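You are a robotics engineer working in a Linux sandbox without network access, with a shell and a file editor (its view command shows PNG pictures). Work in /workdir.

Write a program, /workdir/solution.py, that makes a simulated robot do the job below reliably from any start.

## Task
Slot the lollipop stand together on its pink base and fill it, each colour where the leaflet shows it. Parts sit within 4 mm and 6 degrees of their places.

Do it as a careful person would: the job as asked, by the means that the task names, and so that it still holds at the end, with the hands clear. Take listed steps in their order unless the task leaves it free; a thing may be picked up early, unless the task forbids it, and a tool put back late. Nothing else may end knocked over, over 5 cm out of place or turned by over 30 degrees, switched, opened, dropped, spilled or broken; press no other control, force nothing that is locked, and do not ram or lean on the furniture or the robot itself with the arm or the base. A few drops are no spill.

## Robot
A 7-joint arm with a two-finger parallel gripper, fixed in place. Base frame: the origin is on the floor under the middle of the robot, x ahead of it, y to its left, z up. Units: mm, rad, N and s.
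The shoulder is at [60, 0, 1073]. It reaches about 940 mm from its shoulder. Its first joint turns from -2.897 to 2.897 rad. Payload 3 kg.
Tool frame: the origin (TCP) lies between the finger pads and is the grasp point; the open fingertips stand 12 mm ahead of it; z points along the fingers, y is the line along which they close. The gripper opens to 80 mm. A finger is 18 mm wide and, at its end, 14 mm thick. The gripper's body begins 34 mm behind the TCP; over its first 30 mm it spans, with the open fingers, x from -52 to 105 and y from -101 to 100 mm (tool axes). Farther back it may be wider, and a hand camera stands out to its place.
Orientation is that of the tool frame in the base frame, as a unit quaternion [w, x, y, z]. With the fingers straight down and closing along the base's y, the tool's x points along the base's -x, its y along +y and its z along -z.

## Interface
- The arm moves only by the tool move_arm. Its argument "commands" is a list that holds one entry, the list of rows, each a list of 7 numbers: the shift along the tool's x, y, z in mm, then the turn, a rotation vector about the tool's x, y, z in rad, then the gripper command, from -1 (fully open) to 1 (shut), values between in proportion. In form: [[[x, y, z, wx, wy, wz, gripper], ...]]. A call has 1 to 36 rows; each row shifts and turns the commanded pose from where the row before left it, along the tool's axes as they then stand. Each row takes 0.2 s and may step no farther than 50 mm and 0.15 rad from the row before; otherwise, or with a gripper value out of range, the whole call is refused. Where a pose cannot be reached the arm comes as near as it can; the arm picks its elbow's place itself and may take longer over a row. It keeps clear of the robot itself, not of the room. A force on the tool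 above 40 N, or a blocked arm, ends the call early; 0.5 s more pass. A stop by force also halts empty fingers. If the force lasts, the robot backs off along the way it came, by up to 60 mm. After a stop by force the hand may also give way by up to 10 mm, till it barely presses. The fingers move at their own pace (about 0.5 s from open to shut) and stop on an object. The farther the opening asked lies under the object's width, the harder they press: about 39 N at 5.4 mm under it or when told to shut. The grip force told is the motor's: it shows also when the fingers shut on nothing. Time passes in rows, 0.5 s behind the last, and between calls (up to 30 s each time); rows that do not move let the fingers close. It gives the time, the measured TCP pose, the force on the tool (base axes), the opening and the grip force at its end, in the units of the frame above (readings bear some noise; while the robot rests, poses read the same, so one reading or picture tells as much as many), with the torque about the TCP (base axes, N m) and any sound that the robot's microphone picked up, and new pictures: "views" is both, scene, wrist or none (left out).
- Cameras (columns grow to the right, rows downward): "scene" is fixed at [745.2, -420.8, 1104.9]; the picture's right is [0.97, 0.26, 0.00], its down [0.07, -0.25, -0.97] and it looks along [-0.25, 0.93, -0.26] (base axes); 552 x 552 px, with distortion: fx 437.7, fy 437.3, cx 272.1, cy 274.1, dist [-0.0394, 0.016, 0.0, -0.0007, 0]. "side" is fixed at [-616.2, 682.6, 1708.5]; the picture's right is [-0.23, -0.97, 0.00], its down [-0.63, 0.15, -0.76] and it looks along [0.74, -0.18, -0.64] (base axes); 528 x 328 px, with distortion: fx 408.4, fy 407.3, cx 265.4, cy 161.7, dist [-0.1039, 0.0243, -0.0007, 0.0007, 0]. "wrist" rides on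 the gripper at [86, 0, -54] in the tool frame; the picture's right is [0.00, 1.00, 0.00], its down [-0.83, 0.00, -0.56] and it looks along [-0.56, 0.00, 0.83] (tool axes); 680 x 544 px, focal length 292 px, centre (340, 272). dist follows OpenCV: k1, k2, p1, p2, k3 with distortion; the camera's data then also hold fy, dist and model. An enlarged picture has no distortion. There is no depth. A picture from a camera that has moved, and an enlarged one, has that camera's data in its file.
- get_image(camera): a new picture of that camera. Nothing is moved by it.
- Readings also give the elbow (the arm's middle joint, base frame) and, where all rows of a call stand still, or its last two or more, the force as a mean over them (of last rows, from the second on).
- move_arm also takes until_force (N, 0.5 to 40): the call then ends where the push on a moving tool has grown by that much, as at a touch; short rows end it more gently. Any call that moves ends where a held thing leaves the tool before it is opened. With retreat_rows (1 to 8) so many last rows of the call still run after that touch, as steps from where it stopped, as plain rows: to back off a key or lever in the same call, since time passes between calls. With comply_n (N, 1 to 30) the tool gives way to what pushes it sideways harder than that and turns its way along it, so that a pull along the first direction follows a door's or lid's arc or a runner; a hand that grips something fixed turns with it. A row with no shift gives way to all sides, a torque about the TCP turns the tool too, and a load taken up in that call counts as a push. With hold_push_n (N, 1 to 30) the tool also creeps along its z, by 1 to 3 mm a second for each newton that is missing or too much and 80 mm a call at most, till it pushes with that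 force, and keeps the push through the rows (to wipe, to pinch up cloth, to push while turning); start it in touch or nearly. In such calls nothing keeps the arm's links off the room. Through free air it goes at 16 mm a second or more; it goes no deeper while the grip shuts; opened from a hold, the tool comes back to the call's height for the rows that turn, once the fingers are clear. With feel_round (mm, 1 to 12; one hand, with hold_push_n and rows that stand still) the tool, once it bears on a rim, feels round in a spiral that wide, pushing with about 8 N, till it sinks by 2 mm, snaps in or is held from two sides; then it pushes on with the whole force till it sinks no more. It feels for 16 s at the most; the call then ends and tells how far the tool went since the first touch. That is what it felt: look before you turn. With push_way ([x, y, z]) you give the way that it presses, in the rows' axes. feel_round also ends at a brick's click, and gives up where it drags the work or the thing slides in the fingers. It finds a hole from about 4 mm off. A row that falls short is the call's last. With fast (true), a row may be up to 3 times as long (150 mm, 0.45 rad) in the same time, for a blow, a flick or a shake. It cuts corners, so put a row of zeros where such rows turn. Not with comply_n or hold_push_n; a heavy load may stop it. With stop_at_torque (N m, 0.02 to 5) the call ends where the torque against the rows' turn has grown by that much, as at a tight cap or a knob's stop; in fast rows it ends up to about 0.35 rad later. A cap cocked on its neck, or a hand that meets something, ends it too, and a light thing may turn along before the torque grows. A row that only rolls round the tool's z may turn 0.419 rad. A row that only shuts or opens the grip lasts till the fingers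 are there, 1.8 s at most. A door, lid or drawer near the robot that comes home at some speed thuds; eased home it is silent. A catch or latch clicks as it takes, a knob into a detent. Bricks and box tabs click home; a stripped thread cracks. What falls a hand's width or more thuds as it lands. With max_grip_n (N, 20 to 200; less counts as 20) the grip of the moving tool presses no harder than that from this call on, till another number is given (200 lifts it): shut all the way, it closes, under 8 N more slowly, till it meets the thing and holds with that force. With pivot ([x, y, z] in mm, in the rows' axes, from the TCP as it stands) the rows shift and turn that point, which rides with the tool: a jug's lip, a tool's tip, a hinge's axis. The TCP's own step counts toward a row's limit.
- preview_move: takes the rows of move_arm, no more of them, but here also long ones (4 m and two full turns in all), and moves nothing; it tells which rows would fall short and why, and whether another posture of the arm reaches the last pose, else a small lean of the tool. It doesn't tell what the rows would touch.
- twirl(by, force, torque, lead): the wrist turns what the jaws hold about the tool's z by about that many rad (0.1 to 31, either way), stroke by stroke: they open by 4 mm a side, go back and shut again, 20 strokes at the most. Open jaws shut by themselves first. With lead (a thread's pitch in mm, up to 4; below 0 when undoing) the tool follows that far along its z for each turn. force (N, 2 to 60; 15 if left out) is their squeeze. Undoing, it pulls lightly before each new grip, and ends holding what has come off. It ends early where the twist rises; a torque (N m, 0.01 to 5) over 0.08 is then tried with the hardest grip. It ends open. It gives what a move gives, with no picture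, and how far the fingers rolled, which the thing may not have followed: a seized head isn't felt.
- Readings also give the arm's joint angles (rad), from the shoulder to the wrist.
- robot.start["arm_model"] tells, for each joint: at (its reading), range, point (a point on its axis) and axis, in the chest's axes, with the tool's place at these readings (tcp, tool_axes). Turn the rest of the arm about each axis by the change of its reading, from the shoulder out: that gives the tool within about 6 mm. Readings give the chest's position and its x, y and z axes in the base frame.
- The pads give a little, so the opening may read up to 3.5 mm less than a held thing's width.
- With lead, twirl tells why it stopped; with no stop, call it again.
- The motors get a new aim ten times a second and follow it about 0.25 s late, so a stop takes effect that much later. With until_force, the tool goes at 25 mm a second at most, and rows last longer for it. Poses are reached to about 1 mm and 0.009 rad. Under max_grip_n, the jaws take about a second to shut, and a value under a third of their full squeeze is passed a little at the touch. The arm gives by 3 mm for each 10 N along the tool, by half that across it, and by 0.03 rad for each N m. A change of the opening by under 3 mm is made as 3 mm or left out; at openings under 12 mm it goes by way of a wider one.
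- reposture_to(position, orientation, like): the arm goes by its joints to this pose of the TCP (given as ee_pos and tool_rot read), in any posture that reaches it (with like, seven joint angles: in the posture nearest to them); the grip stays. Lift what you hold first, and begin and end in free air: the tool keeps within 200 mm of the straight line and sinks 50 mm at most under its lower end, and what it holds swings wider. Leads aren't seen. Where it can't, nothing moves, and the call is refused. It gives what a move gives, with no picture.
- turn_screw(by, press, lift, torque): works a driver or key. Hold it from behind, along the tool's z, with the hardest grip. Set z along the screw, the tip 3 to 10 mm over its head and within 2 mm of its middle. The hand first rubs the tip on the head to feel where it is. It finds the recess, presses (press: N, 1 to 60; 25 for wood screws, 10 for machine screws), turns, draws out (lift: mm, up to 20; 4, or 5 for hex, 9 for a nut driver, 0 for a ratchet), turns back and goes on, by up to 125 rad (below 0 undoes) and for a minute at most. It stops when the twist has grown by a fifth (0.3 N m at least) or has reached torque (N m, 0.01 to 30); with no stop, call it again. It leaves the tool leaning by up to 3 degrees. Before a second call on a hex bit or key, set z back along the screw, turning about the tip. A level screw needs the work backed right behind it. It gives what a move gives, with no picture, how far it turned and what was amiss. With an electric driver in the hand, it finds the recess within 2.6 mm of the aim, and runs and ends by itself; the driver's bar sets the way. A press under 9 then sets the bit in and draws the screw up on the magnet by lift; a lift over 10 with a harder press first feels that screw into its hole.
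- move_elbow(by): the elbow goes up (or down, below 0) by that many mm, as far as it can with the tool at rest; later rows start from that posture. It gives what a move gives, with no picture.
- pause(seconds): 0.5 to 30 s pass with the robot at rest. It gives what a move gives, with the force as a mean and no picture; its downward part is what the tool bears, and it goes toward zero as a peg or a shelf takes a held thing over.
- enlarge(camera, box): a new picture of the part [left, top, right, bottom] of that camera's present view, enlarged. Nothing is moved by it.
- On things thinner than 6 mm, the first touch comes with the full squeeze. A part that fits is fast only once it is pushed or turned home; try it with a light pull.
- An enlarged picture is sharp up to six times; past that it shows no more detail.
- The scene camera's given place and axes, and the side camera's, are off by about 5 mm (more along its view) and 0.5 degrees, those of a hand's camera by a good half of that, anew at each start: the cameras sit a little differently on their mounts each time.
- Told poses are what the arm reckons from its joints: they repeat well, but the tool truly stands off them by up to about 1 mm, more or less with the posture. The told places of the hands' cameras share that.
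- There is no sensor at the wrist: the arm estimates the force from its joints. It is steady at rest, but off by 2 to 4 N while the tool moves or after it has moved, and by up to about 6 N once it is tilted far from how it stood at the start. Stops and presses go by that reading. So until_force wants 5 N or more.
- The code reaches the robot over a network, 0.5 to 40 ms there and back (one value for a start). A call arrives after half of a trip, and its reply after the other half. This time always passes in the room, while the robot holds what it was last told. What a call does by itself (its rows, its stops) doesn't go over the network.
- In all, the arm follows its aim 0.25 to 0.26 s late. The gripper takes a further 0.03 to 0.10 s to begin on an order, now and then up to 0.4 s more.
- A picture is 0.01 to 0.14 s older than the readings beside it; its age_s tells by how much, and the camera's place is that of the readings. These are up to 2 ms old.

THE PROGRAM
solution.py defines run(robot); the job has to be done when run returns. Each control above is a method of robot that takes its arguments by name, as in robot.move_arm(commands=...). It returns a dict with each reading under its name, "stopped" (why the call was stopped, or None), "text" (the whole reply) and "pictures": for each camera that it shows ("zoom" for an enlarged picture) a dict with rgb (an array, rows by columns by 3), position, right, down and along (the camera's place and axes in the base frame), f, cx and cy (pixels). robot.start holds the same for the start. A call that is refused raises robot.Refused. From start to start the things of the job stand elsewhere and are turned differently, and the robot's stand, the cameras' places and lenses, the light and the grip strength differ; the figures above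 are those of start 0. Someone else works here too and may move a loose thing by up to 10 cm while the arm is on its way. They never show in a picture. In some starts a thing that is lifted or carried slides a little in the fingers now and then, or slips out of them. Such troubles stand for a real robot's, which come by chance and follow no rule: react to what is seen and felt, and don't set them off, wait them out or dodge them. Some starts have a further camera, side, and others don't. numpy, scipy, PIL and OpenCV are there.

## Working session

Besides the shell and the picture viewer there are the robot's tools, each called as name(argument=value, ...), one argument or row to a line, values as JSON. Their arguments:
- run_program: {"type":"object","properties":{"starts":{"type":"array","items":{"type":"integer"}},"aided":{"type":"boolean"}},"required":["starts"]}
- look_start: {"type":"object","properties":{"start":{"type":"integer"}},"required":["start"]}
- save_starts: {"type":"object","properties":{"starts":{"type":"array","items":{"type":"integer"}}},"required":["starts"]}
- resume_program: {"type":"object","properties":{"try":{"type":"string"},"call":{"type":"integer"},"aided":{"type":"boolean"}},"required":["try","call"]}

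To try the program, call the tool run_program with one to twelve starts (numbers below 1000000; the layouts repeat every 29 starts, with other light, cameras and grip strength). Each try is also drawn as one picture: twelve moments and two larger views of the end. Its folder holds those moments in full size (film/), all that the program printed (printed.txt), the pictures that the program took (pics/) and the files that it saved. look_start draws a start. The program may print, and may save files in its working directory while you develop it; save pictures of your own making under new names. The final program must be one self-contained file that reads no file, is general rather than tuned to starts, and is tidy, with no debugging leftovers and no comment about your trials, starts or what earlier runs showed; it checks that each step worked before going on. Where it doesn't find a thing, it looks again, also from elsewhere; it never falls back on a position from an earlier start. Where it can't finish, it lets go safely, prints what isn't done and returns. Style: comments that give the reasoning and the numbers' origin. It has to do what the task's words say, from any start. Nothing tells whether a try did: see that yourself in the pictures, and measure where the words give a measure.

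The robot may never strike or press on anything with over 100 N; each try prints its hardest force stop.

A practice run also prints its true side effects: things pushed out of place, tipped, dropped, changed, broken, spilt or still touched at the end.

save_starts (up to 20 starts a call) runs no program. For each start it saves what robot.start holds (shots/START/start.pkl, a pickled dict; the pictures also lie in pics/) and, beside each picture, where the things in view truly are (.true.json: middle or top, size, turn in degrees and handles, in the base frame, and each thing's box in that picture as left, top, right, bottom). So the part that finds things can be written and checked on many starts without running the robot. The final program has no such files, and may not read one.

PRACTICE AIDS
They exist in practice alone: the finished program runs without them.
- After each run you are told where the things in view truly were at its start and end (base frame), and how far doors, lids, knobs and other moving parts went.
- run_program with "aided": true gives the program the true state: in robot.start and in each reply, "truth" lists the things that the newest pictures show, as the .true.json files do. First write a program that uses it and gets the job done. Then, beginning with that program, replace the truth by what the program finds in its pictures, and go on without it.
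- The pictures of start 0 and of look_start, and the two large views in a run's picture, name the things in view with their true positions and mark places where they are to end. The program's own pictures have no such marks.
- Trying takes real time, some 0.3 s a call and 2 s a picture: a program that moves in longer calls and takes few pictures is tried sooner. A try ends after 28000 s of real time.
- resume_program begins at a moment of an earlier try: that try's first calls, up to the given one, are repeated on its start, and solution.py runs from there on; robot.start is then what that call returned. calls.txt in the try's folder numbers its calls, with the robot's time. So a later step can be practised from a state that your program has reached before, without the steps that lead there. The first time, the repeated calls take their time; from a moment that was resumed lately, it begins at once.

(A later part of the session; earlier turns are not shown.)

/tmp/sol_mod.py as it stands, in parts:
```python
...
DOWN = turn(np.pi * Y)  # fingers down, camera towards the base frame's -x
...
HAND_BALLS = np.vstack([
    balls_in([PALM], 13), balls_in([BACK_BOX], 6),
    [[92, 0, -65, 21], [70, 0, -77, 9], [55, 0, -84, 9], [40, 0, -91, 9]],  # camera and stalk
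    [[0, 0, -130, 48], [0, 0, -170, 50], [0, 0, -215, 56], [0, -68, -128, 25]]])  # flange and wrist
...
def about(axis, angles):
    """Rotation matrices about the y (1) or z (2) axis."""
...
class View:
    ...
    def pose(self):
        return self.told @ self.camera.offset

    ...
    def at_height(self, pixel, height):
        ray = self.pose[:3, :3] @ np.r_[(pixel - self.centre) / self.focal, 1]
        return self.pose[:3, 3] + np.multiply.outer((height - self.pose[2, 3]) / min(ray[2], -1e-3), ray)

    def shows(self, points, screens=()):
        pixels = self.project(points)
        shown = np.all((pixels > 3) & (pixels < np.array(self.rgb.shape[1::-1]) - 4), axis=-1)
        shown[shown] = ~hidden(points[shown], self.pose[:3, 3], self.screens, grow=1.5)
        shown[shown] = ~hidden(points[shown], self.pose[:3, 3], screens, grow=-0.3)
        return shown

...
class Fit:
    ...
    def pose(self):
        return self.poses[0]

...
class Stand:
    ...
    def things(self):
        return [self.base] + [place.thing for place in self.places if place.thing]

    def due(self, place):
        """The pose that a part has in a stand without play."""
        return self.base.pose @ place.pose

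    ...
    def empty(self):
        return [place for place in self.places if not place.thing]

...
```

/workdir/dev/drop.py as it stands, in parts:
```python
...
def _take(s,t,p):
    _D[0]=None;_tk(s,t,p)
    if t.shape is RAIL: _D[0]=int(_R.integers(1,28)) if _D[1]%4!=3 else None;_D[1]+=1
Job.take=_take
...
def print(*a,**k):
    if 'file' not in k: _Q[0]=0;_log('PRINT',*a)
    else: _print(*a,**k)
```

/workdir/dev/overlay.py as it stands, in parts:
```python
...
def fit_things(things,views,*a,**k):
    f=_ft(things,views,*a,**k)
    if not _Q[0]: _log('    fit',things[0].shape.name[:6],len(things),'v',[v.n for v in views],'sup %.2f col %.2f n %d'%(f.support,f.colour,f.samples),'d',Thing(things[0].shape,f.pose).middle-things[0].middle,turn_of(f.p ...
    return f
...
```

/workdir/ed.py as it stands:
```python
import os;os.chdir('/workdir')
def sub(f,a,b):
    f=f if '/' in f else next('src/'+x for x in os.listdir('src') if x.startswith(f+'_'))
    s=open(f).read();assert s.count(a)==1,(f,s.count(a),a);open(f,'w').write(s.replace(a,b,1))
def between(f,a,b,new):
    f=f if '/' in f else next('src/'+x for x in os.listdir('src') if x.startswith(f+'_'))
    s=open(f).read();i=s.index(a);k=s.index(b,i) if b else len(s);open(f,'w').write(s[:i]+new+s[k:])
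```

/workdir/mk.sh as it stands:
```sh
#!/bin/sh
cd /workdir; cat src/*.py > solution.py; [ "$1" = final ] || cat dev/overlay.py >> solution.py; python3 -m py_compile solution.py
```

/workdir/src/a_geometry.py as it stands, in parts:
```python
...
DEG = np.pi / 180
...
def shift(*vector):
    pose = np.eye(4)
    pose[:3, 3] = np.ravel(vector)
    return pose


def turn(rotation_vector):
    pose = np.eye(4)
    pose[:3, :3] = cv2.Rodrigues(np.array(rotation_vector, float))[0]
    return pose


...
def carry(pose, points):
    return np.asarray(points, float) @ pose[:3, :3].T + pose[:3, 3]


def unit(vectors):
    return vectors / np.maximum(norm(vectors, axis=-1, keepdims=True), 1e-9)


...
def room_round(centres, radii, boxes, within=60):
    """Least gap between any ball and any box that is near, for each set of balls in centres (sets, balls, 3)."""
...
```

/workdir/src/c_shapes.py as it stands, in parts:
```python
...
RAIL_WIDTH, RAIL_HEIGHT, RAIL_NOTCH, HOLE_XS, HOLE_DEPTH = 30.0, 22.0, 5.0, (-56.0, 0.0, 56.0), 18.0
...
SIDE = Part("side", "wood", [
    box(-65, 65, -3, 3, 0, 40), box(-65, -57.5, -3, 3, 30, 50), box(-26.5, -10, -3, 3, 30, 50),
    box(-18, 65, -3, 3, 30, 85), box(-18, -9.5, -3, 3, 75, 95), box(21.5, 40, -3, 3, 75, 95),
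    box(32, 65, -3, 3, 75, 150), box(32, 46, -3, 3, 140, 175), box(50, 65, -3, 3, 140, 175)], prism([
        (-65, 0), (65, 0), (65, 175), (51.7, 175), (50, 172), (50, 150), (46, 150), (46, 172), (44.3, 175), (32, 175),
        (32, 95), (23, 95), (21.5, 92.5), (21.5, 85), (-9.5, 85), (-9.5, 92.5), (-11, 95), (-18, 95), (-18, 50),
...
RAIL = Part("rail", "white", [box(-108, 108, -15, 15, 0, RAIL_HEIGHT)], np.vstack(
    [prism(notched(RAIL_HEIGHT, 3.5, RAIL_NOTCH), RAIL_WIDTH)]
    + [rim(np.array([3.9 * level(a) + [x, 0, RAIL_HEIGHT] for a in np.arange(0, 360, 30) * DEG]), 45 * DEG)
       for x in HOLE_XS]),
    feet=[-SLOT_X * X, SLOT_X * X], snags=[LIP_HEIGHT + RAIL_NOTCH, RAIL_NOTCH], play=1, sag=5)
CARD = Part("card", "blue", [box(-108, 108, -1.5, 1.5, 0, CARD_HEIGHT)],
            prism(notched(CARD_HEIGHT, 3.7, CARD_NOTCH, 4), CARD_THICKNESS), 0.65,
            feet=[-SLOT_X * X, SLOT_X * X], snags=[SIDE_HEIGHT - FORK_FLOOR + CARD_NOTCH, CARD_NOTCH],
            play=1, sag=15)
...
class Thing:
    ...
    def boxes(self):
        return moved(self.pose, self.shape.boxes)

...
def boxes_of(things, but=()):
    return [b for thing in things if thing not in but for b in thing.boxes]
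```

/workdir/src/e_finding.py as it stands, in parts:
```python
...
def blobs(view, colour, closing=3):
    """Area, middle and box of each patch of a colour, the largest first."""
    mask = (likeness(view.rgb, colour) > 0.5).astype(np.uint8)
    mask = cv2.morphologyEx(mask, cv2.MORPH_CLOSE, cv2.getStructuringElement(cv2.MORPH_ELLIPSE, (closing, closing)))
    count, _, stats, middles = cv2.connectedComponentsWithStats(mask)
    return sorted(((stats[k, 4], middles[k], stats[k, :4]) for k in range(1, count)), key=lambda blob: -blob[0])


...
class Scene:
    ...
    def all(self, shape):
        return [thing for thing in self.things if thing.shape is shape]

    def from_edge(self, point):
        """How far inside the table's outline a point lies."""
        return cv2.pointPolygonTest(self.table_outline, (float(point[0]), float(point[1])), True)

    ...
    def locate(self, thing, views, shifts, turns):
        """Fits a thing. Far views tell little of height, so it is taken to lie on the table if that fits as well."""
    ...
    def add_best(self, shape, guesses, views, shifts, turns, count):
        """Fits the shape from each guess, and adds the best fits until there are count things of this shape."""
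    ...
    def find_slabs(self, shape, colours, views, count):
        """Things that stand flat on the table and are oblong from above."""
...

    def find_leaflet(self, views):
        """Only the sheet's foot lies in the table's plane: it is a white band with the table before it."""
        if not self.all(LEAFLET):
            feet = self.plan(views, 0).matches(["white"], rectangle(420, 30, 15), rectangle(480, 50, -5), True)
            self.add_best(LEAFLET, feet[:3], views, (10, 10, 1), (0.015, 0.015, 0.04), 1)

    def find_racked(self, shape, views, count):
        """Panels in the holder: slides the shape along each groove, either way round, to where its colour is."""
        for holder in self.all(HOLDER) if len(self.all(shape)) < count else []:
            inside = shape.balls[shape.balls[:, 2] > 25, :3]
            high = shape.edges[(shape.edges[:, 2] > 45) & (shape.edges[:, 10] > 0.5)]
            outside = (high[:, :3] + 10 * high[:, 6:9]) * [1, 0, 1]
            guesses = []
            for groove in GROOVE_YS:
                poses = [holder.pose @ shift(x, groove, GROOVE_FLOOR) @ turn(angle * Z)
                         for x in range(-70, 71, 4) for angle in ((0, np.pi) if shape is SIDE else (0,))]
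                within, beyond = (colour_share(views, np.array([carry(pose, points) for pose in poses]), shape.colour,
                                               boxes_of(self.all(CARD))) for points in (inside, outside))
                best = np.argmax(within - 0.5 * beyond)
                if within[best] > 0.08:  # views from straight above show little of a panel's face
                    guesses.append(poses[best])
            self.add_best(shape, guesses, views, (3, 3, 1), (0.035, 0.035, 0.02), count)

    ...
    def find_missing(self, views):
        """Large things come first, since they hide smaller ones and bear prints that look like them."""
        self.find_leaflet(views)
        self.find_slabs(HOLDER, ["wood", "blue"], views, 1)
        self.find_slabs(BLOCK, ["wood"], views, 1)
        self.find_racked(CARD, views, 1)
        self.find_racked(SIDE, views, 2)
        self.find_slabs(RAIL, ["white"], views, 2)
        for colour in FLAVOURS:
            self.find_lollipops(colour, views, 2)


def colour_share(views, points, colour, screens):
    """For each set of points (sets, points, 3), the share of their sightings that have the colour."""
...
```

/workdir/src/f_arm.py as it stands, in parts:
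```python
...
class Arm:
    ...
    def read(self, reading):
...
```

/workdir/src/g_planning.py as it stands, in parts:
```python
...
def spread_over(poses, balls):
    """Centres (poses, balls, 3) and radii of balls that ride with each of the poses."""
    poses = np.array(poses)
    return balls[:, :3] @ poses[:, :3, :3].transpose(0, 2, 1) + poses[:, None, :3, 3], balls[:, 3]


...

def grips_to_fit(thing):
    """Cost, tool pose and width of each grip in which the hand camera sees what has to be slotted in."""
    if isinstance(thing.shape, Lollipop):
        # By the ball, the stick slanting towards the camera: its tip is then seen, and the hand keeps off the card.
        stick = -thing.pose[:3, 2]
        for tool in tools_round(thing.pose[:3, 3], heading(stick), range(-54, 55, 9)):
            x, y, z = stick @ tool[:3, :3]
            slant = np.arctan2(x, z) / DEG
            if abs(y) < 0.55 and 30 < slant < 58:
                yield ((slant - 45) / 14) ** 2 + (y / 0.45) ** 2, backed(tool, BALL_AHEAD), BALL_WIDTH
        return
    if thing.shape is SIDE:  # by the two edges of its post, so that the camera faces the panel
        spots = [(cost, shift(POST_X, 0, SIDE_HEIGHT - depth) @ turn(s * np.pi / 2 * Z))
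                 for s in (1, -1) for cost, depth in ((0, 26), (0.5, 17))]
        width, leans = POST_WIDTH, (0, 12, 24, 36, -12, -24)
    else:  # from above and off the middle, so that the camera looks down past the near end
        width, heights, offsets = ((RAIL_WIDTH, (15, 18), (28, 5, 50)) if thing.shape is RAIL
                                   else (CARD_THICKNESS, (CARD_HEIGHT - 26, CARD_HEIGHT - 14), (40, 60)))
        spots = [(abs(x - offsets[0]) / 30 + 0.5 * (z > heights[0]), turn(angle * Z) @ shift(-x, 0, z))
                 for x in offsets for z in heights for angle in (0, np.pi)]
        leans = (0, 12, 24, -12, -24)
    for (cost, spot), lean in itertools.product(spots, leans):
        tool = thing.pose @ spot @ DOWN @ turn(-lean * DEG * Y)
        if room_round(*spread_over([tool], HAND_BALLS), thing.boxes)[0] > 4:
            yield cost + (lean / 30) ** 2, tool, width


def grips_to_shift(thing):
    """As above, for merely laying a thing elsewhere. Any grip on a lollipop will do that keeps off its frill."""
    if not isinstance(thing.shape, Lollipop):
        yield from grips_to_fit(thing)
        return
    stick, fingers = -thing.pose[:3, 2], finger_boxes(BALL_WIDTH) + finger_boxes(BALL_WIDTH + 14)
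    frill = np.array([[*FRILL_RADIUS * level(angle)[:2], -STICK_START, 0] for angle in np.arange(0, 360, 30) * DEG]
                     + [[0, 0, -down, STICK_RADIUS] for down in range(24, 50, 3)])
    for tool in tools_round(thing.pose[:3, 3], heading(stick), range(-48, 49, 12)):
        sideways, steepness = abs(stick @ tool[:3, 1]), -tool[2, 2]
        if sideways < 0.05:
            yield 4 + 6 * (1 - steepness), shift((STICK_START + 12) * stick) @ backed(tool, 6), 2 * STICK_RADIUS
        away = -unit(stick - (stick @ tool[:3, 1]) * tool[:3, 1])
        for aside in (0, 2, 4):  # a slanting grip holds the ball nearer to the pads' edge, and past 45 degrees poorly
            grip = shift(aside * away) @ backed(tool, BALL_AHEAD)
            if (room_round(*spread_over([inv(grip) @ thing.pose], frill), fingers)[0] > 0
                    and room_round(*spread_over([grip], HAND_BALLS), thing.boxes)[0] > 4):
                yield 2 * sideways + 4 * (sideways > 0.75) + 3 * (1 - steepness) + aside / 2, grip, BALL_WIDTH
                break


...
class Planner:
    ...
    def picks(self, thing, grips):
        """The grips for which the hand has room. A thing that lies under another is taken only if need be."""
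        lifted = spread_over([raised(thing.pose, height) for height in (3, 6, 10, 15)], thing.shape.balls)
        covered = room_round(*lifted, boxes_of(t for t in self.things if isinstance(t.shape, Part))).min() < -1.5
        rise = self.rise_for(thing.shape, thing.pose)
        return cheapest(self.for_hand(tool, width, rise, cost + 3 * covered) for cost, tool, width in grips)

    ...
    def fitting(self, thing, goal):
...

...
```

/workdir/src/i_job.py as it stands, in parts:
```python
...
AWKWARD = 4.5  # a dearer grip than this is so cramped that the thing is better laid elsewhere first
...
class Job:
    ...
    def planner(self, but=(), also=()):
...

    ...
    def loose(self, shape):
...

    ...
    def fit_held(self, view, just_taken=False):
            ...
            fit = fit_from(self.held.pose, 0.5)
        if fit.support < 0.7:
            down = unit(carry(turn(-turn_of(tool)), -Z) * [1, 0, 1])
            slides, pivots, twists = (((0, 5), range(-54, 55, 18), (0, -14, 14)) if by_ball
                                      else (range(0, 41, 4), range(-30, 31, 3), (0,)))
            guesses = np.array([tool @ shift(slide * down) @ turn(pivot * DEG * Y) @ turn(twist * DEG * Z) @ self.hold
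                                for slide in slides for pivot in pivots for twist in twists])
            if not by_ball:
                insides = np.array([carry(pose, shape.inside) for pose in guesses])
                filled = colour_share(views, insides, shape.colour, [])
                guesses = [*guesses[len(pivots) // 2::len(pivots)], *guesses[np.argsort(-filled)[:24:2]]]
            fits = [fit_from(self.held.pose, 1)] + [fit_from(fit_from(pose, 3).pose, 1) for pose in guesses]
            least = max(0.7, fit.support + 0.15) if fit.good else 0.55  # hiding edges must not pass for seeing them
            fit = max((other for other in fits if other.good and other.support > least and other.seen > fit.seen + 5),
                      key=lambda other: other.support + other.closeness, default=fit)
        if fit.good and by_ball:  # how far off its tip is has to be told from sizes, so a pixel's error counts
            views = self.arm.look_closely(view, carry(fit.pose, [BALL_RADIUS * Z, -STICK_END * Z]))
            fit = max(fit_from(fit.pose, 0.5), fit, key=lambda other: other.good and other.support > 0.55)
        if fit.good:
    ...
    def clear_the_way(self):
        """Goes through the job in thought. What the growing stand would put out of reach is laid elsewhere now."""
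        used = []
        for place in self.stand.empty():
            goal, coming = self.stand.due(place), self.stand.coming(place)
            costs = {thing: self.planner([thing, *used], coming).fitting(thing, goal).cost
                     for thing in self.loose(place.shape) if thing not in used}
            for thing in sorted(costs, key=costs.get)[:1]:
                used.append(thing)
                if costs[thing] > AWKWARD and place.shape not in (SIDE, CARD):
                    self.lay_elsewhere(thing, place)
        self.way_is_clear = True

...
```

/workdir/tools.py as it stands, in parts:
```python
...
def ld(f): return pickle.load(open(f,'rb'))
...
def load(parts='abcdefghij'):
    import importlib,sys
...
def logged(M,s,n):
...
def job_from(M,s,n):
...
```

run_program(
  starts=[3,7,10,14,18,20],
  aided=true,
)

```text
start 3: the program ran to its end; ended at 784 s after 483 calls; force stops 0; side effects: none; picture: runs/035_start3/film.png
truly, at the start (base frame, mm): stand base middle [578.0, 456.0, 752.0], turned -44.0 degrees; stepped side middle [333.0, 643.0, 833.0], turned -13.0 degrees; stepped side middle [421.0, 668.0, 833.0], turned 167.0 degrees; drilled rail middle [221.0, 539.0, 751.0], turned 130.0 degrees; drilled rail middle [502.0, 335.0, 751.0], turned -41.0 degrees; header card middle [362.0, 591.0, 792.0], turned -13.0 degrees; red lollipop middle [671.0, 142.0, 748.0], turned 43.0 degrees; yellow lollipop middle [485.0, 247.0, 749.0], turned 17.0 degrees; green lollipop middle [867.0, 148.0, 748.0], turned 134.0 degrees; green lollipop middle [847.0, 233.0, 748.0], turned 173.0 degrees; red lollipop middle [588.0, 157.0, 748.0], turned 41.0 degrees; yellow lollipop middle [729.0, 370.0, 748.0], turned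 -74.0 degrees; panel holder middle [372.0, 634.0, 753.0], turned -13.0 degrees
truly, at the end (base frame, mm): stand base middle [578.0, 456.0, 752.0], turned -44.0 degrees; stepped side middle [513.0, 519.0, 838.0], turned 46.0 degrees; stepped side middle [644.0, 392.0, 837.0], turned 46.0 degrees; drilled rail middle [439.0, 506.0, 767.0], turned 42.0 degrees; drilled rail middle [549.0, 426.0, 796.0], turned -44.0 degrees; header card middle [362.0, 591.0, 792.0], turned -13.0 degrees; red lollipop middle [671.0, 142.0, 748.0], turned 43.0 degrees; yellow lollipop middle [468.0, 245.0, 749.0], turned 160.0 degrees; green lollipop middle [867.0, 148.0, 748.0], turned 134.0 degrees; green lollipop middle [847.0, 233.0, 748.0], turned 173.0 degrees; red lollipop middle [588.0, 157.0, 748.0], turned 41.0 degrees; yellow lollipop middle [729.0, 370.0, 748.0], turned -74.0 degrees; drilled block middle [714.0, 219.0, 754.0], turned -45.0 degrees

start 7: the program ran to its end; ended at 946 s after 566 calls; force stops 0; side effects: none; picture: runs/035_start7/film.png
truly, at the start (base frame, mm): stand base middle [558.0, 361.0, 752.0], turned -45.0 degrees; stepped side middle [377.0, 610.0, 833.0], turned -70.0 degrees; stepped side middle [446.0, 550.0, 833.0], turned 110.0 degrees; drilled rail middle [283.0, 435.0, 751.0], turned -54.0 degrees; drilled rail middle [441.0, 213.0, 751.0], turned 138.0 degrees; header card middle [350.0, 557.0, 792.0], turned -70.0 degrees; red lollipop middle [824.0, 206.0, 748.0], turned 140.0 degrees; yellow lollipop middle [668.0, 456.0, 748.0], turned -73.0 degrees; green lollipop middle [898.0, 138.0, 748.0], turned 100.0 degrees; green lollipop middle [450.0, 290.0, 748.0], turned -147.0 degrees; red lollipop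 middle [821.0, 21.0, 748.0], turned 124.0 degrees; yellow lollipop middle [560.0, 124.0, 748.0], turned 144.0 degrees; drilled block middle [714.0, 149.0, 754.0], turned -45.0 degrees; panel holder middle [391.0, 572.0, 753.0], turned -70.0 degrees
truly, at the end (base frame, mm): stand base middle [558.0, 361.0, 752.0], turned -45.0 degrees; stepped side middle [494.0, 426.0, 837.0], turned 45.0 degrees; stepped side middle [623.0, 296.0, 837.0], turned 45.0 degrees; drilled rail middle [457.0, 336.0, 803.0], turned 102.0 degrees; drilled rail middle [506.0, 293.0, 774.0], turned 47.0 degrees; header card middle [349.0, 558.0, 792.0], turned -70.0 degrees; red lollipop middle [824.0, 206.0, 748.0], turned 140.0 degrees; yellow lollipop middle [668.0, 456.0, 748.0], turned -73.0 degrees; green lollipop middle [898.0, 138.0, 748.0], turned 100.0 degrees; green lollipop middle [472.0, 267.0, 748.0], turned -126.0 degrees; red lollipop middle [821.0, 21.0, 748.0], turned 124.0 degrees; yellow lollipop middle [560.0, 124.0, 748.0], turned 144.0 degrees; panel holder middle [391.0, 572.0, 753.0], turned -70.0 degrees; drilled block middle [714.0, 149.0, 754.0], turned -45.0 degrees

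start 10: the program ran to its end; ended at 428 s after 263 calls; force stops 0; side effects: none; picture: runs/035_start10/film.png
truly, at the start (base frame, mm): stand base middle [452.0, 605.0, 752.0], turned 46.0 degrees; stepped side middle [122.0, 717.0, 833.0], turned -48.0 degrees; stepped side middle [208.0, 687.0, 833.0], turned 132.0 degrees; drilled rail middle [-13.0, 645.0, 751.0], turned 148.0 degrees; drilled rail middle [279.0, 384.0, 751.0], turned -13.0 degrees; header card middle [116.0, 658.0, 792.0], turned -48.0 degrees; red lollipop middle [601.0, 108.0, 748.0], turned 117.0 degrees; yellow lollipop middle [457.0, 371.0, 748.0], turned -71.0 degrees; green lollipop middle [634.0, 324.0, 748.0], turned -179.0 degrees; green lollipop middle [459.0, 412.0, 748.0], turned -42.0 degrees; red lollipop middle [744.0, 222.0, 748.0], turned -175.0 degrees; yellow lollipop middle [410.0, 199.0, 748.0], turned -100.0 degrees; drilled block middle [536.0, 273.0, 754.0], turned -51.0 degrees
truly, at the end (base frame, mm): stand base middle [452.0, 605.0, 752.0], turned 46.0 degrees; stepped side middle [388.0, 540.0, 837.0], turned 136.0 degrees; stepped side middle [516.0, 671.0, 837.0], turned 136.0 degrees; drilled rail middle [36.0, 627.0, 751.0], turned 139.0 degrees; drilled rail middle [463.0, 554.0, 792.0], turned -136.0 degrees; header card middle [116.0, 658.0, 792.0], turned -48.0 degrees; red lollipop middle [601.0, 108.0, 748.0], turned 117.0 degrees; yellow lollipop middle [457.0, 370.0, 748.0], turned -71.0 degrees; green lollipop middle [634.0, 324.0, 748.0], turned -179.0 degrees; green lollipop middle [447.0, 428.0, 749.0], turned 111.0 degrees; red lollipop middle [744.0, 222.0, 748.0], turned -175.0 degrees; yellow lollipop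 middle [410.0, 199.0, 748.0], turned -100.0 degrees; panel holder middle [148.0, 687.0, 753.0], turned -48.0 degrees; drilled block middle [536.0, 273.0, 754.0], turned -51.0 degrees

start 14: the program ran to its end; ended at 618 s after 369 calls; force stops 0; side effects: none; picture: runs/035_start14/film.png
truly, at the start (base frame, mm): stand base middle [482.0, 356.0, 752.0], turned -41.0 degrees; stepped side middle [267.0, 599.0, 833.0], turned -58.0 degrees; stepped side middle [346.0, 555.0, 833.0], turned 122.0 degrees; drilled rail middle [204.0, 459.0, 751.0], turned 142.0 degrees; drilled rail middle [364.0, 220.0, 751.0], turned -53.0 degrees; header card middle [250.0, 542.0, 792.0], turned -58.0 degrees; red lollipop middle [810.0, 112.0, 748.0], turned 101.0 degrees; yellow lollipop middle [682.0, 302.0, 748.0], turned -30.0 degrees; green lollipop middle [535.0, 53.0, 748.0], turned 176.0 degrees; green lollipop middle [610.0, 56.0, 748.0], turned -140.0 degrees; red lollipop middle [757.0, 211.0, 748.0], turned 133.0 degrees; yellow lollipop middle [494.0, 146.0, 748.0], turned -42.0 degrees; panel holder middle [288.0, 565.0, 753.0], turned -58.0 degrees; drilled block middle [643.0, 148.0, 754.0], turned -45.0 degrees
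truly, at the end (base frame, mm): stand base middle [482.0, 357.0, 752.0], turned -41.0 degrees; stepped side middle [413.0, 417.0, 837.0], turned 49.0 degrees; stepped side middle [552.0, 296.0, 837.0], turned 49.0 degrees; drilled rail middle [202.0, 462.0, 751.0], turned 141.0 degrees; drilled rail middle [410.0, 305.0, 774.0], turned -138.0 degrees; header card middle [250.0, 542.0, 792.0], turned -58.0 degrees; red lollipop middle [810.0, 112.0, 748.0], turned 101.0 degrees; yellow lollipop middle [682.0, 302.0, 748.0], turned -30.0 degrees; green lollipop middle [535.0, 53.0, 748.0], turned 176.0 degrees; green lollipop middle [610.0, 56.0, 748.0], turned -140.0 degrees; red lollipop middle [757.0, 211.0, 748.0], turned 133.0 degrees; yellow lollipop middle [494.0, 146.0, 748.0], turned -42.0 degrees; leaflet middle [891.0, 381.0, 873.0], turned -31.0 degrees; drilled block middle [643.0, 148.0, 754.0], turned -45.0 degrees

start 18: the program ran to its end; ended at 340 s after 228 calls; force stops 0; side effects: none; picture: runs/035_start18/film.png
truly, at the start (base frame, mm): stand base middle [561.0, 358.0, 752.0], turned 90.0 degrees; stepped side middle [579.0, 665.0, 833.0], turned -89.0 degrees; stepped side middle [625.0, 586.0, 833.0], turned 91.0 degrees; drilled rail middle [424.0, 629.0, 751.0], turned 86.0 degrees; drilled rail middle [423.0, 389.0, 751.0], turned -87.0 degrees; header card middle [536.0, 623.0, 792.0], turned -89.0 degrees; red lollipop middle [724.0, -67.0, 748.0], turned 140.0 degrees; yellow lollipop middle [748.0, 201.0, 748.0], turned 30.0 degrees; green lollipop middle [430.0, 2.0, 748.0], turned 5.0 degrees; green lollipop middle [396.0, 224.0, 748.0], turned -33.0 degrees; red lollipop middle [468.0, 97.0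, 748.0], turned -177.0 degrees; yellow lollipop middle [491.0, 209.0, 748.0], turned -64.0 degrees; drilled block middle [560.0, 100.0, 754.0], turned -90.0 degrees; panel holder middle [580.0, 625.0, 753.0], turned -89.0 degrees
truly, at the end (base frame, mm): stand base middle [561.0, 358.0, 752.0], turned 90.0 degrees; stepped side middle [560.0, 450.0, 837.0], turned 0.0 degrees; stepped side middle [561.0, 266.0, 837.0], turned 0.0 degrees; drilled rail middle [567.0, 359.0, 841.0], turned 90.0 degrees; drilled rail middle [518.0, 358.0, 796.0], turned -89.0 degrees; header card middle [536.0, 623.0, 792.0], turned -89.0 degrees; red lollipop middle [724.0, -67.0, 748.0], turned 140.0 degrees; yellow lollipop middle [748.0, 201.0, 748.0], turned 30.0 degrees; green lollipop middle [430.0, 2.0, 748.0], turned 5.0 degrees; green lollipop middle [396.0, 224.0, 748.0], turned -33.0 degrees; red lollipop middle [468.0, 97.0, 748.0], turned -177.0 degrees; yellow lollipop middle [491.0, 209.0, 748.0], turned -64.0 degrees; drilled block middle [560.0, 100.0, 754.0], turned -90.0 degrees; panel holder middle [580.0, 625.0, 753.0], turned -89.0 degrees; leaflet middle [930.0, 137.0, 873.0], turned -86.0 degrees

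start 20: the program ran to its end; ended at 571 s after 350 calls; force stops 0; side effects: lolly rail is still touched; picture: runs/035_start20/film.png
truly, at the start (base frame, mm): stand base middle [548.0, 440.0, 752.0], turned -51.0 degrees; stepped side middle [312.0, 680.0, 833.0], turned -29.0 degrees; stepped side middle [403.0, 680.0, 833.0], turned 151.0 degrees; drilled rail middle [197.0, 620.0, 751.0], turned -52.0 degrees; drilled rail middle [397.0, 377.0, 751.0], turned 139.0 degrees; header card middle [326.0, 622.0, 792.0], turned -29.0 degrees; red lollipop middle [865.0, 148.0, 748.0], turned -44.0 degrees; yellow lollipop middle [781.0, 436.0, 749.0], turned -128.0 degrees; green lollipop middle [830.0, 270.0, 748.0], turned 143.0 degrees; green lollipop middle [522.0, 225.0, 748.0], turned -167.0 degrees; red lollipop middle [691.0, 74.0, 748.0], turned -43.0 degrees; yellow lollipop middle [608.0, 158.0, 748.0], turned -87.0 degrees; panel holder middle [347.0, 661.0, 753.0], turned -29.0 degrees
truly, at the end (base frame, mm): stand base middle [548.0, 440.0, 752.0], turned -51.0 degrees; stepped side middle [491.0, 512.0, 837.0], turned 39.0 degrees; stepped side middle [606.0, 369.0, 837.0], turned 39.0 degrees; drilled rail middle [-49.0, 149.0, 139.0], turned -73.0 degrees; drilled rail middle [496.0, 414.0, 775.0], turned 2.0 degrees; header card middle [326.0, 622.0, 792.0], turned -29.0 degrees; red lollipop middle [865.0, 148.0, 748.0], turned -44.0 degrees; yellow lollipop middle [781.0, 436.0, 749.0], turned -128.0 degrees; green lollipop middle [830.0, 270.0, 748.0], turned 143.0 degrees; green lollipop middle [522.0, 225.0, 748.0], turned -167.0 degrees; red lollipop middle [691.0, 74.0, 748.0], turned -43.0 degrees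; yellow lollipop middle [608.0, 158.0, 748.0], turned -87.0 degrees; leaflet middle [953.0, 499.0, 873.0], turned -55.0 degrees; drilled block middle [714.0, 219.0, 754.0], turned -45.0 degrees
```

```bash
cd /workdir && ./mk.sh; grep -E "DROPPED|PRINT" runs/035_*/log.txt | grep -vE "slipped out|not in place|calls" | sed 's/runs.035_start//;s/.log.txt//' | cut -c1-120 | uniq -f3 | head -70
```

```text
10:  151 c97  DROPPED from [370.6 454.9 977.1] [(751.0, 0)]
10:  205 c130 DROPPED from [ 94.5 685.3 880.4] [(751.0, 0), (751.0, 180)]
10:  258 c163 DROPPED from [432.  515.  918.4] [(751.0, 180), (792.0, 9)]
10:  428 c263 PRINT Not finished: the rail cannot be reached.
14:  174 c113 DROPPED from [398.5 231.8 861.1] [(751.0, 0), (764.0, 9)]
14:  206 c132 PRINT Trying again: the rail is not where it was
14:  255 c164 DROPPED from [407.2 282.9 927.7] [(751.0, 0), (774.0, 12)]
14:  618 c369 PRINT Not finished: the rail cannot be reached.
18:  171 c107 PRINT Trying again: the rail is not where it was
18:  247 c162 DROPPED from [420.3 602.5 839.1] [(751.0, 0), (796.0, 0)]
18:  283 c188 DROPPED from [417.4 604.4 828.6] [(751.0, 0), (796.0, 0)]
18:  340 c228 PRINT Not finished: enough.
20:  207 c135 DROPPED from [476.6 416.4 961.9] [(751.0, 0), (775.0, 0)]
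20:  397 c250 DROPPED from [240.8 636.2 921.4] [(139.0, 54), (775.0, 0)]
20:  571 c350 PRINT Not finished: no rail is to be seen.
3:  178 c115 DROPPED from [531.  444.2 834.9] [(751.0, 0), (796.0, 0)]
3:  236 c153 DROPPED from [238.8 518.4 840.8] [(751.0, 0), (796.0, 0)]
3:  266 c172 PRINT Trying again: the rail is not where it was
3:  318 c207 DROPPED from [422.3 498.8 979.3] [(767.0, 38), (796.0, 0)]
3:  391 c251 PRINT Trying again: the rail is not where it was
3:  784 c483 PRINT Not finished: the same step keeps failing.
7:  167 c108 DROPPED from [494.2 278.  958.7] [(751.0, 0), (774.0, 12)]
7:  362 c225 DROPPED from [338.  453.9 978.7] [(762.0, 8), (774.0, 12)]
7:  559 c339 PRINT Trying again: the rail is not where it was
7:  751 c454 DROPPED from [481.  316.2 938.2] [(774.0, 12), (804.0, 15)]
7:  946 c566 PRINT Not finished: no rail is to be seen.
```

```bash
cd /workdir && cat > e_tmp.py <<'EOF'
from ed import *
sub('e', '''    def find_leaflet(self, views):''', '''    def find_fallen(self, shape, views, count):
        """A rail that has dropped may lie aslant on other things. Poses are drawn at random about each patch of its
        colour, and then ever closer about those that have the colour within them and not round them."""
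        if len(self.all(shape)) >= count:
            return
        random, screens, half = np.random.default_rng(0), boxes_of(self.things), shape.boxes[0][1]
        known = boxes_of(thing for thing in self.things if thing.shape.colour == shape.colour)
        inside = np.array([[x, y, 0] for x in np.linspace(-0.95, 0.95, 9) for y in (-0.5, 0.5)]) * half
        outside = np.vstack([inside * [1, 4, 1], np.outer([-1.15, -1.1, 1.1, 1.15], half * X)])
        rays = [(view, view.at_height(middle, self.table_height + np.arange(10, 130, 10)))
                for view in views for area, middle, _ in blobs(view, shape.colour) if area > 300]
        seeds = [ray for view, ray in rays if self.from_edge(ray[0]) > 0 and view.shows(ray[:1], known)[0]]
        if not seeds:
            return
        best, spread = np.pad(np.vstack(seeds), ((0, 0), (0, 2))), np.array([15, 15, 8, 3, 0.3])
        for size in (6000, 2000, 1000, 1000):
            drawn = random.choice(best, size) + spread * random.normal(size=(size, 5))
            poses = np.array([shift(place) for place in drawn[:, :3]])
            poses[:, :3, :3] = about(2, drawn[:, 3]) @ about(1, drawn[:, 4])
            within, beyond = (colour_share(views, carry_each(poses, points), shape.colour, screens)
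                              for points in (inside, outside))
            order = np.argsort(beyond - within)
            best, spread = drawn[order[:40]], 0.7 * np.minimum(spread, [15, 15, 8, 0.2, 0.2])
        self.add_best(shape, poses[order[:12]] @ shift(-half * Z), views, 5, 0.1, count)

    def find_leaflet(self, views):''')
sub('e', '''        self.find_slabs(RAIL, ["white"], views, 2)
''', '''        self.find_slabs(RAIL, ["white"], views, 2)
        self.find_fallen(RAIL, views, 2)
''')
sub('a', '''def unit(vectors):''', '''def carry_each(poses, points):
    poses = np.array(poses)
    return points @ poses[:, :3, :3].transpose(0, 2, 1) + poses[:, None, :3, 3]


def unit(vectors):''')
sub('g', '''    poses = np.array(poses)
    return balls[:, :3] @ poses[:, :3, :3].transpose(0, 2, 1) + poses[:, None, :3, 3], balls[:, 3]
''', '''    return carry_each(poses, balls[:, :3]), balls[:, 3]
''')
sub('e', '''                within, beyond = (colour_share(views, np.array([carry(pose, points) for pose in poses]), shape.colour,
                                               boxes_of(self.all(CARD))) for points in (inside, outside))''',
'''                within, beyond = (colour_share(views, carry_each(poses, points), shape.colour, boxes_of(self.all(CARD)))
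                                  for points in (inside, outside))''')
sub('i', '''                insides = np.array([carry(pose, shape.inside) for pose in guesses])
                filled = colour_share(views, insides, shape.colour, [])
''', '''                filled = colour_share(views, carry_each(guesses, shape.inside), shape.colour, [])
''')
EOF
python3 e_tmp.py && rm e_tmp.py && cat > dev/t_fallen.py <<'EOF'
import sys,os,re,time;sys.path.insert(0,'/workdir')
from tools import *
np.set_printoptions(precision=1,suppress=True,linewidth=200)
M=load();from sol_mod import *
for d in sorted(sum([glob.glob(f'/workdir/runs/{r}*') for r in sys.argv[1:]],[])):
    s=os.path.basename(d);log=open(d+'/log.txt').read()
    for ns in re.findall(r'rail has slipped out\n(?:.*\n){1,4}?.*stand v \[([\d, ]+)\]',log):
        ns=eval('['+ns+']');j,v,D=job_from(M,s,ns[-1]);V=[logged(M,s,n)[0] for n in ns]
        tr=[t for n in ns for t in logged(M,s,n)[2]['truth'] if 'rail' in t['name']]
        k=len(j.scene.things);t0=time.time()
        j.scene.find_slabs(RAIL,['white'],V,2);k1=len(j.scene.things)
        j.scene.find_fallen(RAIL,V,2)
        print(s,ns,'slab',k1-k,'fallen',len(j.scene.things)-k1,'%.1fs'%(time.time()-t0),sorted({(t['centre'][2],t['tilt']) for t in tr}))
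        for t in j.scene.things[k:]:
            c=carry(t.pose,11*Z);x=min(tr,key=lambda x:norm(c-x['centre']));f=j.scene.locate(t,V,2,0.02)
            p=j.stand.empty()[0];pl=j.planner([t])
            print('     err',c-x['centre'],'tilt %.0f/%d'%(np.arccos(t.pose[2,2])/DEG,x['tilt']),'sup %.2f'%f.support,'fit %.1f'%pl.fitting(t,j.stand.due(p)).cost,'shift %.1f'%pl.picks(t,grips_to_shift(t))[0].cost)
EOF
OMP_NUM_THREADS=1 python3 dev/t_fallen.py 035
```

```text
035_start10 [28, 29, 30] slab 1 fallen 0 1.2s [(751.0, 0)]
     err [-0.7  1.1 -0.4] tilt 0/0 sup 0.87 fit 3.0 shift 0.9
035_start10 [34, 35, 36] slab 1 fallen 0 0.9s [(751.0, 0), (751.0, 180)]
     err [-0.3  0.5 -0.5] tilt 0/180 sup 0.83 fit 1000.0 shift 1000.0
035_start10 [40, 41, 42] slab 0 fallen 1 11.0s [(751.0, 180), (792.0, 9)]
     err [-1.  -0.1 -0.3] tilt 9/9 sup 1.00 fit 1.3 shift 0.0
035_start14 [29, 30, 31] slab 1 fallen 0 1.1s [(751.0, 0), (764.0, 9)]
     err [ -3.9  -0.3 -12.3] tilt 0/9 sup 0.55 fit 0.6 shift 0.0
035_start14 [39, 40, 41] slab 0 fallen 1 11.6s [(751.0, 0), (774.0, 12)]
     err [ 0.2  0.1 -0.1] tilt 12/12 sup 0.97 fit 0.5 shift 0.0
035_start14 [62, 63, 64] slab 1 fallen 1 9.3s [(751.0, 0), (774.0, 12)]
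     err [-0.2 -0.2  0.5] tilt 0/0 sup 0.83 fit 1000.0 shift 1000.0
     err [ 0.5 -0.2  0. ] tilt 12/12 sup 0.99 fit 0.5 shift 0.0
035_start18 [41, 42, 43] slab 1 fallen 0 0.7s [(751.0, 0), (796.0, 0)]
     err [0.6 0.6 0.7] tilt 0/0 sup 0.80 fit 1.1 shift 0.1
035_start18 [47, 48, 49] slab 1 fallen 0 0.7s [(751.0, 0), (796.0, 0)]
     err [1.2 0.9 0.4] tilt 0/0 sup 0.80 fit 1.1 shift 0.1
035_start20 [31, 32, 33] slab 0 fallen 1 11.1s [(751.0, 0), (775.0, 0)]
     err [-0.7  0.6  0.9] tilt 1/0 sup 0.91 fit 2.4 shift 1.7
035_start20 [55, 56, 57] slab 0 fallen 1 7.2s [(139.0, 54), (775.0, 0)]
     err [-0.7  0.3  2.4] tilt 1/0 sup 0.92 fit 2.4 shift 1.4
035_start3 [30, 31, 32] slab 0 fallen 1 10.1s [(751.0, 0), (796.0, 0)]
     err [ 1.4 -1.3  0.9] tilt 1/0 sup 0.96 fit 3.9 shift 3.0
035_start3 [39, 40, 41] slab 1 fallen 0 1.0s [(751.0, 0), (796.0, 0)]
     err [ 1.7 -0.2  0.8] tilt 0/0 sup 0.88 fit 1.2 shift 0.2
035_start3 [49, 50, 51] slab 0 fallen 1 10.8s [(767.0, 38), (796.0, 0)]
     err [ 1.1 -1.3 -0.4] tilt 5/38 sup 0.75 fit 1.6 shift 0.7
035_start7 [29, 30, 31] slab 0 fallen 1 10.1s [(751.0, 0), (774.0, 12)]
     err [ 0.   1.2 -0.9] tilt 13/12 sup 0.99 fit 0.7 shift 0.0
035_start7 [53, 54, 55] slab 0 fallen 2 10.8s [(762.0, 8), (774.0, 12)]
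     err [ 0.1  1.6 -1.7] tilt 13/12 sup 0.99 fit 0.9 shift 0.2
     err [-0.5  1.1 -1.4] tilt 8/8 sup 0.95 fit 3.6 shift 3.0
035_start7 [100, 101, 102] slab 0 fallen 1 9.4s [(774.0, 12), (804.0, 15)]
     err [-1.5  1.4 -1.1] tilt 13/15 sup 0.84 fit 0.6 shift 0.0
```

```bash
cd /workdir && grep -vE "stand v|held " runs/035_start14/log.txt | sed -n '/255 c164/,$p' | grep -vE "fit (red|gre|yel|leaf|dri|card)" | cut -c1-180 | head -50
```

```text
  255 c164 DROPPED from [407.2 282.9 927.7] [(751.0, 0), (774.0, 12)]
  257 c165 PRINT Trying again: the rail has slipped out
  257 c165 LOOK AGAIN
  278 c179     fit panel  1 v [39, 40, 41] sup 0.94 col 0.89 n 449 d [-0.9  0.7 -1.6] [0.1 0.4 0.2] err
  278 c179     fit rail 1 v [39, 40, 41] sup 0.84 col 0.88 n 801 d [-0.5  0.1 -0.7] [-0.  0.  0.] err [-1.1  0.2 -0.5] 0
  278 c179     fit rail 1 v [39, 40, 41] sup 0.26 col 0.09 n 824 d [-2.   0.2  0.4] [ 0.8  0.  -0.3] err [42.5 19.9 22.8] 12
  278 c179   NOT SITTING front rail
  278 c179 found 14 missing ['rail'] cpu 36
  300 c190 found 14 missing ['rail'] cpu 38
  320 c202 found 14 missing ['rail'] cpu 39
  347 c216 found 14 missing ['rail'] cpu 41
  372 c231 found 14 missing ['rail'] cpu 42
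  391 c243 found 14 missing ['rail'] cpu 44
  417 c257 found 14 missing ['rail'] cpu 45
  417 c257 LAY rail
  417 c257 TAKE rail [203.4 459.1 740.2] cost 6.7 gap 44 rise 45 z [ 3.2 -2.5 -9.1] cpu 46
  435 c265     fit rail 1 v [60] sup 1.00 col 0.96 n 241 d [ 0.9 -0.9  0.1] [-0.1  0.   0. ] err [ 0.3 -0.8  0.4] 0
  438 c267     fit rail 1 v [61] sup 1.00 col 0.93 n 241 d [-0.3 -0.  -0. ] [ 0.1 -0.  -0. ] err [ 0.  -0.8  0.4] 0
  442 c270 PRINT Trying again: the rail has slipped out
  442 c270 LOOK AGAIN
  479 c291     fit panel  1 v [62, 63, 64] sup 0.97 col 0.96 n 487 d [-0.  -0.6 -0.5] [-0.1  0.1  0. ] err [-0.6  0.4 -0.4] 0
  479 c291     fit rail 1 v [62, 63, 64] sup 0.34 col 0.04 n 693 d [ 0.6 -2.6  0.1] [ 0.6  0.1 -0.9] err [45.1 17.  22.9] 12
  479 c291   NOT SITTING front rail
  479 c291 found 14 missing ['rail'] cpu 48
  503 c303 found 14 missing ['rail'] cpu 50
  522 c314 found 14 missing ['rail'] cpu 51
  549 c328 found 14 missing ['rail'] cpu 53
  573 c343 found 14 missing ['rail'] cpu 54
  593 c355 found 14 missing ['rail'] cpu 55
  618 c369 found 14 missing ['rail'] cpu 57
  618 c369 LAY rail
  618 c369 laid False
  618 c369 PRINT Not finished: the rail cannot be reached.
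  618 c369 PRINT The front rail is not in place.
  618 c369 PRINT The back rail is not in place.
  618 c369 PRINT The header card is not in place.
  618 c369 PRINT The yellow lollipop in the back rail is not in place.
  618 c369 PRINT The red lollipop in the back rail is not in place.
  618 c369 PRINT The green lollipop in the back rail is not in place.
  618 c369 PRINT The green lollipop in the front rail is not in place.
  618 c369 PRINT The yellow lollipop in the front rail is not in place.
  618 c369 PRINT The red lollipop in the front rail is not in place.
  618 c369 END [('ste', 0), ('ste', 0), ('hea', 0)]
  618 c369 PRINT t 618.4 calls 369 pics 82 cpu 57
```

```bash
cd /workdir && cat > e_tmp.py <<'EOF'
from ed import *
sub('g', '''    """As above, for merely laying a thing elsewhere. Any grip on a lollipop will do that keeps off its frill."""
    if not isinstance(thing.shape, Lollipop):
        yield from grips_to_fit(thing)
        return
''', '''    """As above, for merely laying a thing elsewhere. Any grip on a rail will do, and any that keeps off a lollipop's
    frill. Panels have none, since they cannot stand on the table."""
    if thing.shape is RAIL:
        for x, angle, lean in itertools.product(range(-96, 97, 24), (0, np.pi), range(-48, 49, 12)):
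            tool = thing.pose @ shift(x, 0, 16) @ turn(angle * Z) @ DOWN @ turn(lean * DEG * Y)
            if keeps_off(tool, thing):
                yield abs(x) / 50 + (lean / 30) ** 2, tool, RAIL_WIDTH
    if not isinstance(thing.shape, Lollipop):
        return
''')
sub('g', '''        if room_round(*spread_over([tool], HAND_BALLS), thing.boxes)[0] > 4:
''', '''        if keeps_off(tool, thing):
''')
sub('g', '''            if (room_round(*spread_over([inv(grip) @ thing.pose], frill), fingers)[0] > 0
                    and room_round(*spread_over([grip], HAND_BALLS), thing.boxes)[0] > 4):
''', '''            if room_round(*spread_over([inv(grip) @ thing.pose], frill), fingers)[0] > 0 and keeps_off(grip, thing):
''')
sub('g', '''def grips_to_fit(thing):''', '''def keeps_off(tool, thing):
    """Whether the hand's body is clear of the thing that its fingers hold."""
    return room_round(*spread_over([tool], HAND_BALLS), thing.boxes)[0] > 4


def grips_to_fit(thing):''')
sub('i', "if costs[thing] > AWKWARD and place.shape not in (SIDE, CARD):", "if costs[thing] > AWKWARD:")
EOF
python3 e_tmp.py && rm e_tmp.py; cat dev/t_survey.py; cat > /tmp/t3.py <<'EOF'
import sys,os,re,time;sys.path.insert(0,'/workdir')
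from tools import *
np.set_printoptions(precision=2,suppress=True,linewidth=200)
M=load();from sol_mod import *
out=[]
for d in sorted(glob.glob('/workdir/runs/03[2345]*')):
    s=os.path.basename(d)
    n=next((n for n in range(2,40) if os.path.exists(f'{d}/v{n:03d}.pkl') and len(ld(f'{d}/v{n:03d}.pkl')['things'])>1),None)
    if not n: continue
    V=[logged(M,s,k)[0] for k in range(4,n)];v,th,D=logged(M,s,n)
    for w in V: w.camera=v.camera
    for t in th:
        if t.shape is RAIL:
            sc=boxes_of([x for x in th if x is not t and not isinstance(x.shape,Lollipop)])
            f=fit_things([t],V,(6,6,.5),(.003,.003,.05),sc);out.append((f.support,colour_share(V,carry(f.pose,RAIL.inside)[None],'white',sc)[0],f.closeness))
out=np.array(out);print(len(out),np.sort(out[:,0])[:10],np.sort(out[:,1])[:10],np.sort(out[:,:2].sum(1))[:10])
j,v,D=job_from(M,'035_start14',31);V=[logged(M,'035_start14',k)[0] for k in (29,30,31)];j.scene.find_slabs(RAIL,['white'],V,2);t=j.scene.things[-1]
sc=boxes_of(j.scene.things[:-1]);f=fit_things([t],V,(6,6,.5),(.003,.003,.05),sc);print(f.support,colour_share(V,carry(f.pose,RAIL.inside)[None],'white',sc)[0])
f=fit_things([t],V,6,.1,sc);print(f.support,f.pose[:3,3]-t.pose[:3,3])
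j,v,D=job_from(M,'035_start14',70)
for t in j.loose(RAIL): print([round(p.cost,1) for p in j.planner([t]).picks(t,grips_to_shift(t))[:4]])
EOF
OMP_NUM_THREADS=1 python3 /tmp/t3.py
```

```text
import sys,time,os,re;sys.path.insert(0,'/workdir')
from tools import *
from multiprocessing import Pool
M=load();from sol_mod import *
np.set_printoptions(precision=1,suppress=True,linewidth=200)
CEN={'base':[0,0,12],'side':[0,0,87.5],'rail':[0,0,11],'card':[0,0,46],'panel holder':[0,0,13],'drilled block':[0,0,14],'leaflet':[0,96,133]}
def one(d):
    s=os.path.basename(d);fs=sorted(glob.glob(d+'/v*.pkl'))
    k=next((n for n,f in enumerate(fs) if ld(f)['things']),None)
    if k is None: return s+' none'
    v,th,D=logged(M,s,k+1);V=[];tr=[]
    for n in range(k-6,k+1):
        x,_,E=logged(M,s,n);x.camera.offset=v.camera.offset;V.append(x);tr+=E['truth']
    sc=Scene();sc.table_height,sc.table_outline,sc.things=D['h'],D['outline'],th[:1]
    if sys.argv[1]=='leaf': sc.find_leaflet(V)
    else: sc.find_missing(V)
    o=''
    for t in sc.things:
        e=[norm(carry(t.pose,CEN.get(t.shape.name,[0,0,-31.8]))-x['centre']) for x in tr if t.shape.name in x['name']]
        if e and min(e)>5: o+=f' {t.shape.name} {min(e):.0f}'
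    rows=[read_leaflet(l,V) for l in sc.all(LEAFLET)]
    if rows!=[(['green','red','yellow'],['red','yellow','green'])]: o+=f' rows {rows}'
    if sys.argv[1]!='leaf' and len(sc.things)<15: o+=f' n {len(sc.things)} missing {sc.missing()}'
    return s+o if o else ''
ds=sorted(sum([glob.glob(f'/workdir/runs/{r}*') for r in sys.argv[2:]],[]))
with Pool(2) as p: print(len(ds),*filter(None,p.map(one,ds,1)),sep='\n')
72 [0.64 0.65 0.67 0.67 0.68 0.69 0.69 0.7  0.7  0.7 ] [0.85 0.85 0.86 0.86 0.87 0.87 0.87 0.87 0.87 0.88] [1.49 1.54 1.58 1.59 1.6  1.61 1.61 1.61 1.62 1.63]
0.4909826618102077 0.8454086344729188
0.8307248479021143 [ 4.35  1.62 11.34]
[np.float64(2.0), np.float64(2.1), np.float64(2.1), np.float64(2.2)]
```

```bash
cd /workdir && sed -i '/^Job.clear_the_way/d' dev/drop.py && sed -i 's/_D\[1\]%4!=3/_D[1]%3!=2/' dev/drop.py && ./mk.sh && python3 dev/lint.py && cat dev/drop.py >> solution.py
```

```text
unused {'rim'}
unknown attr set()
long [] lines 2005
```

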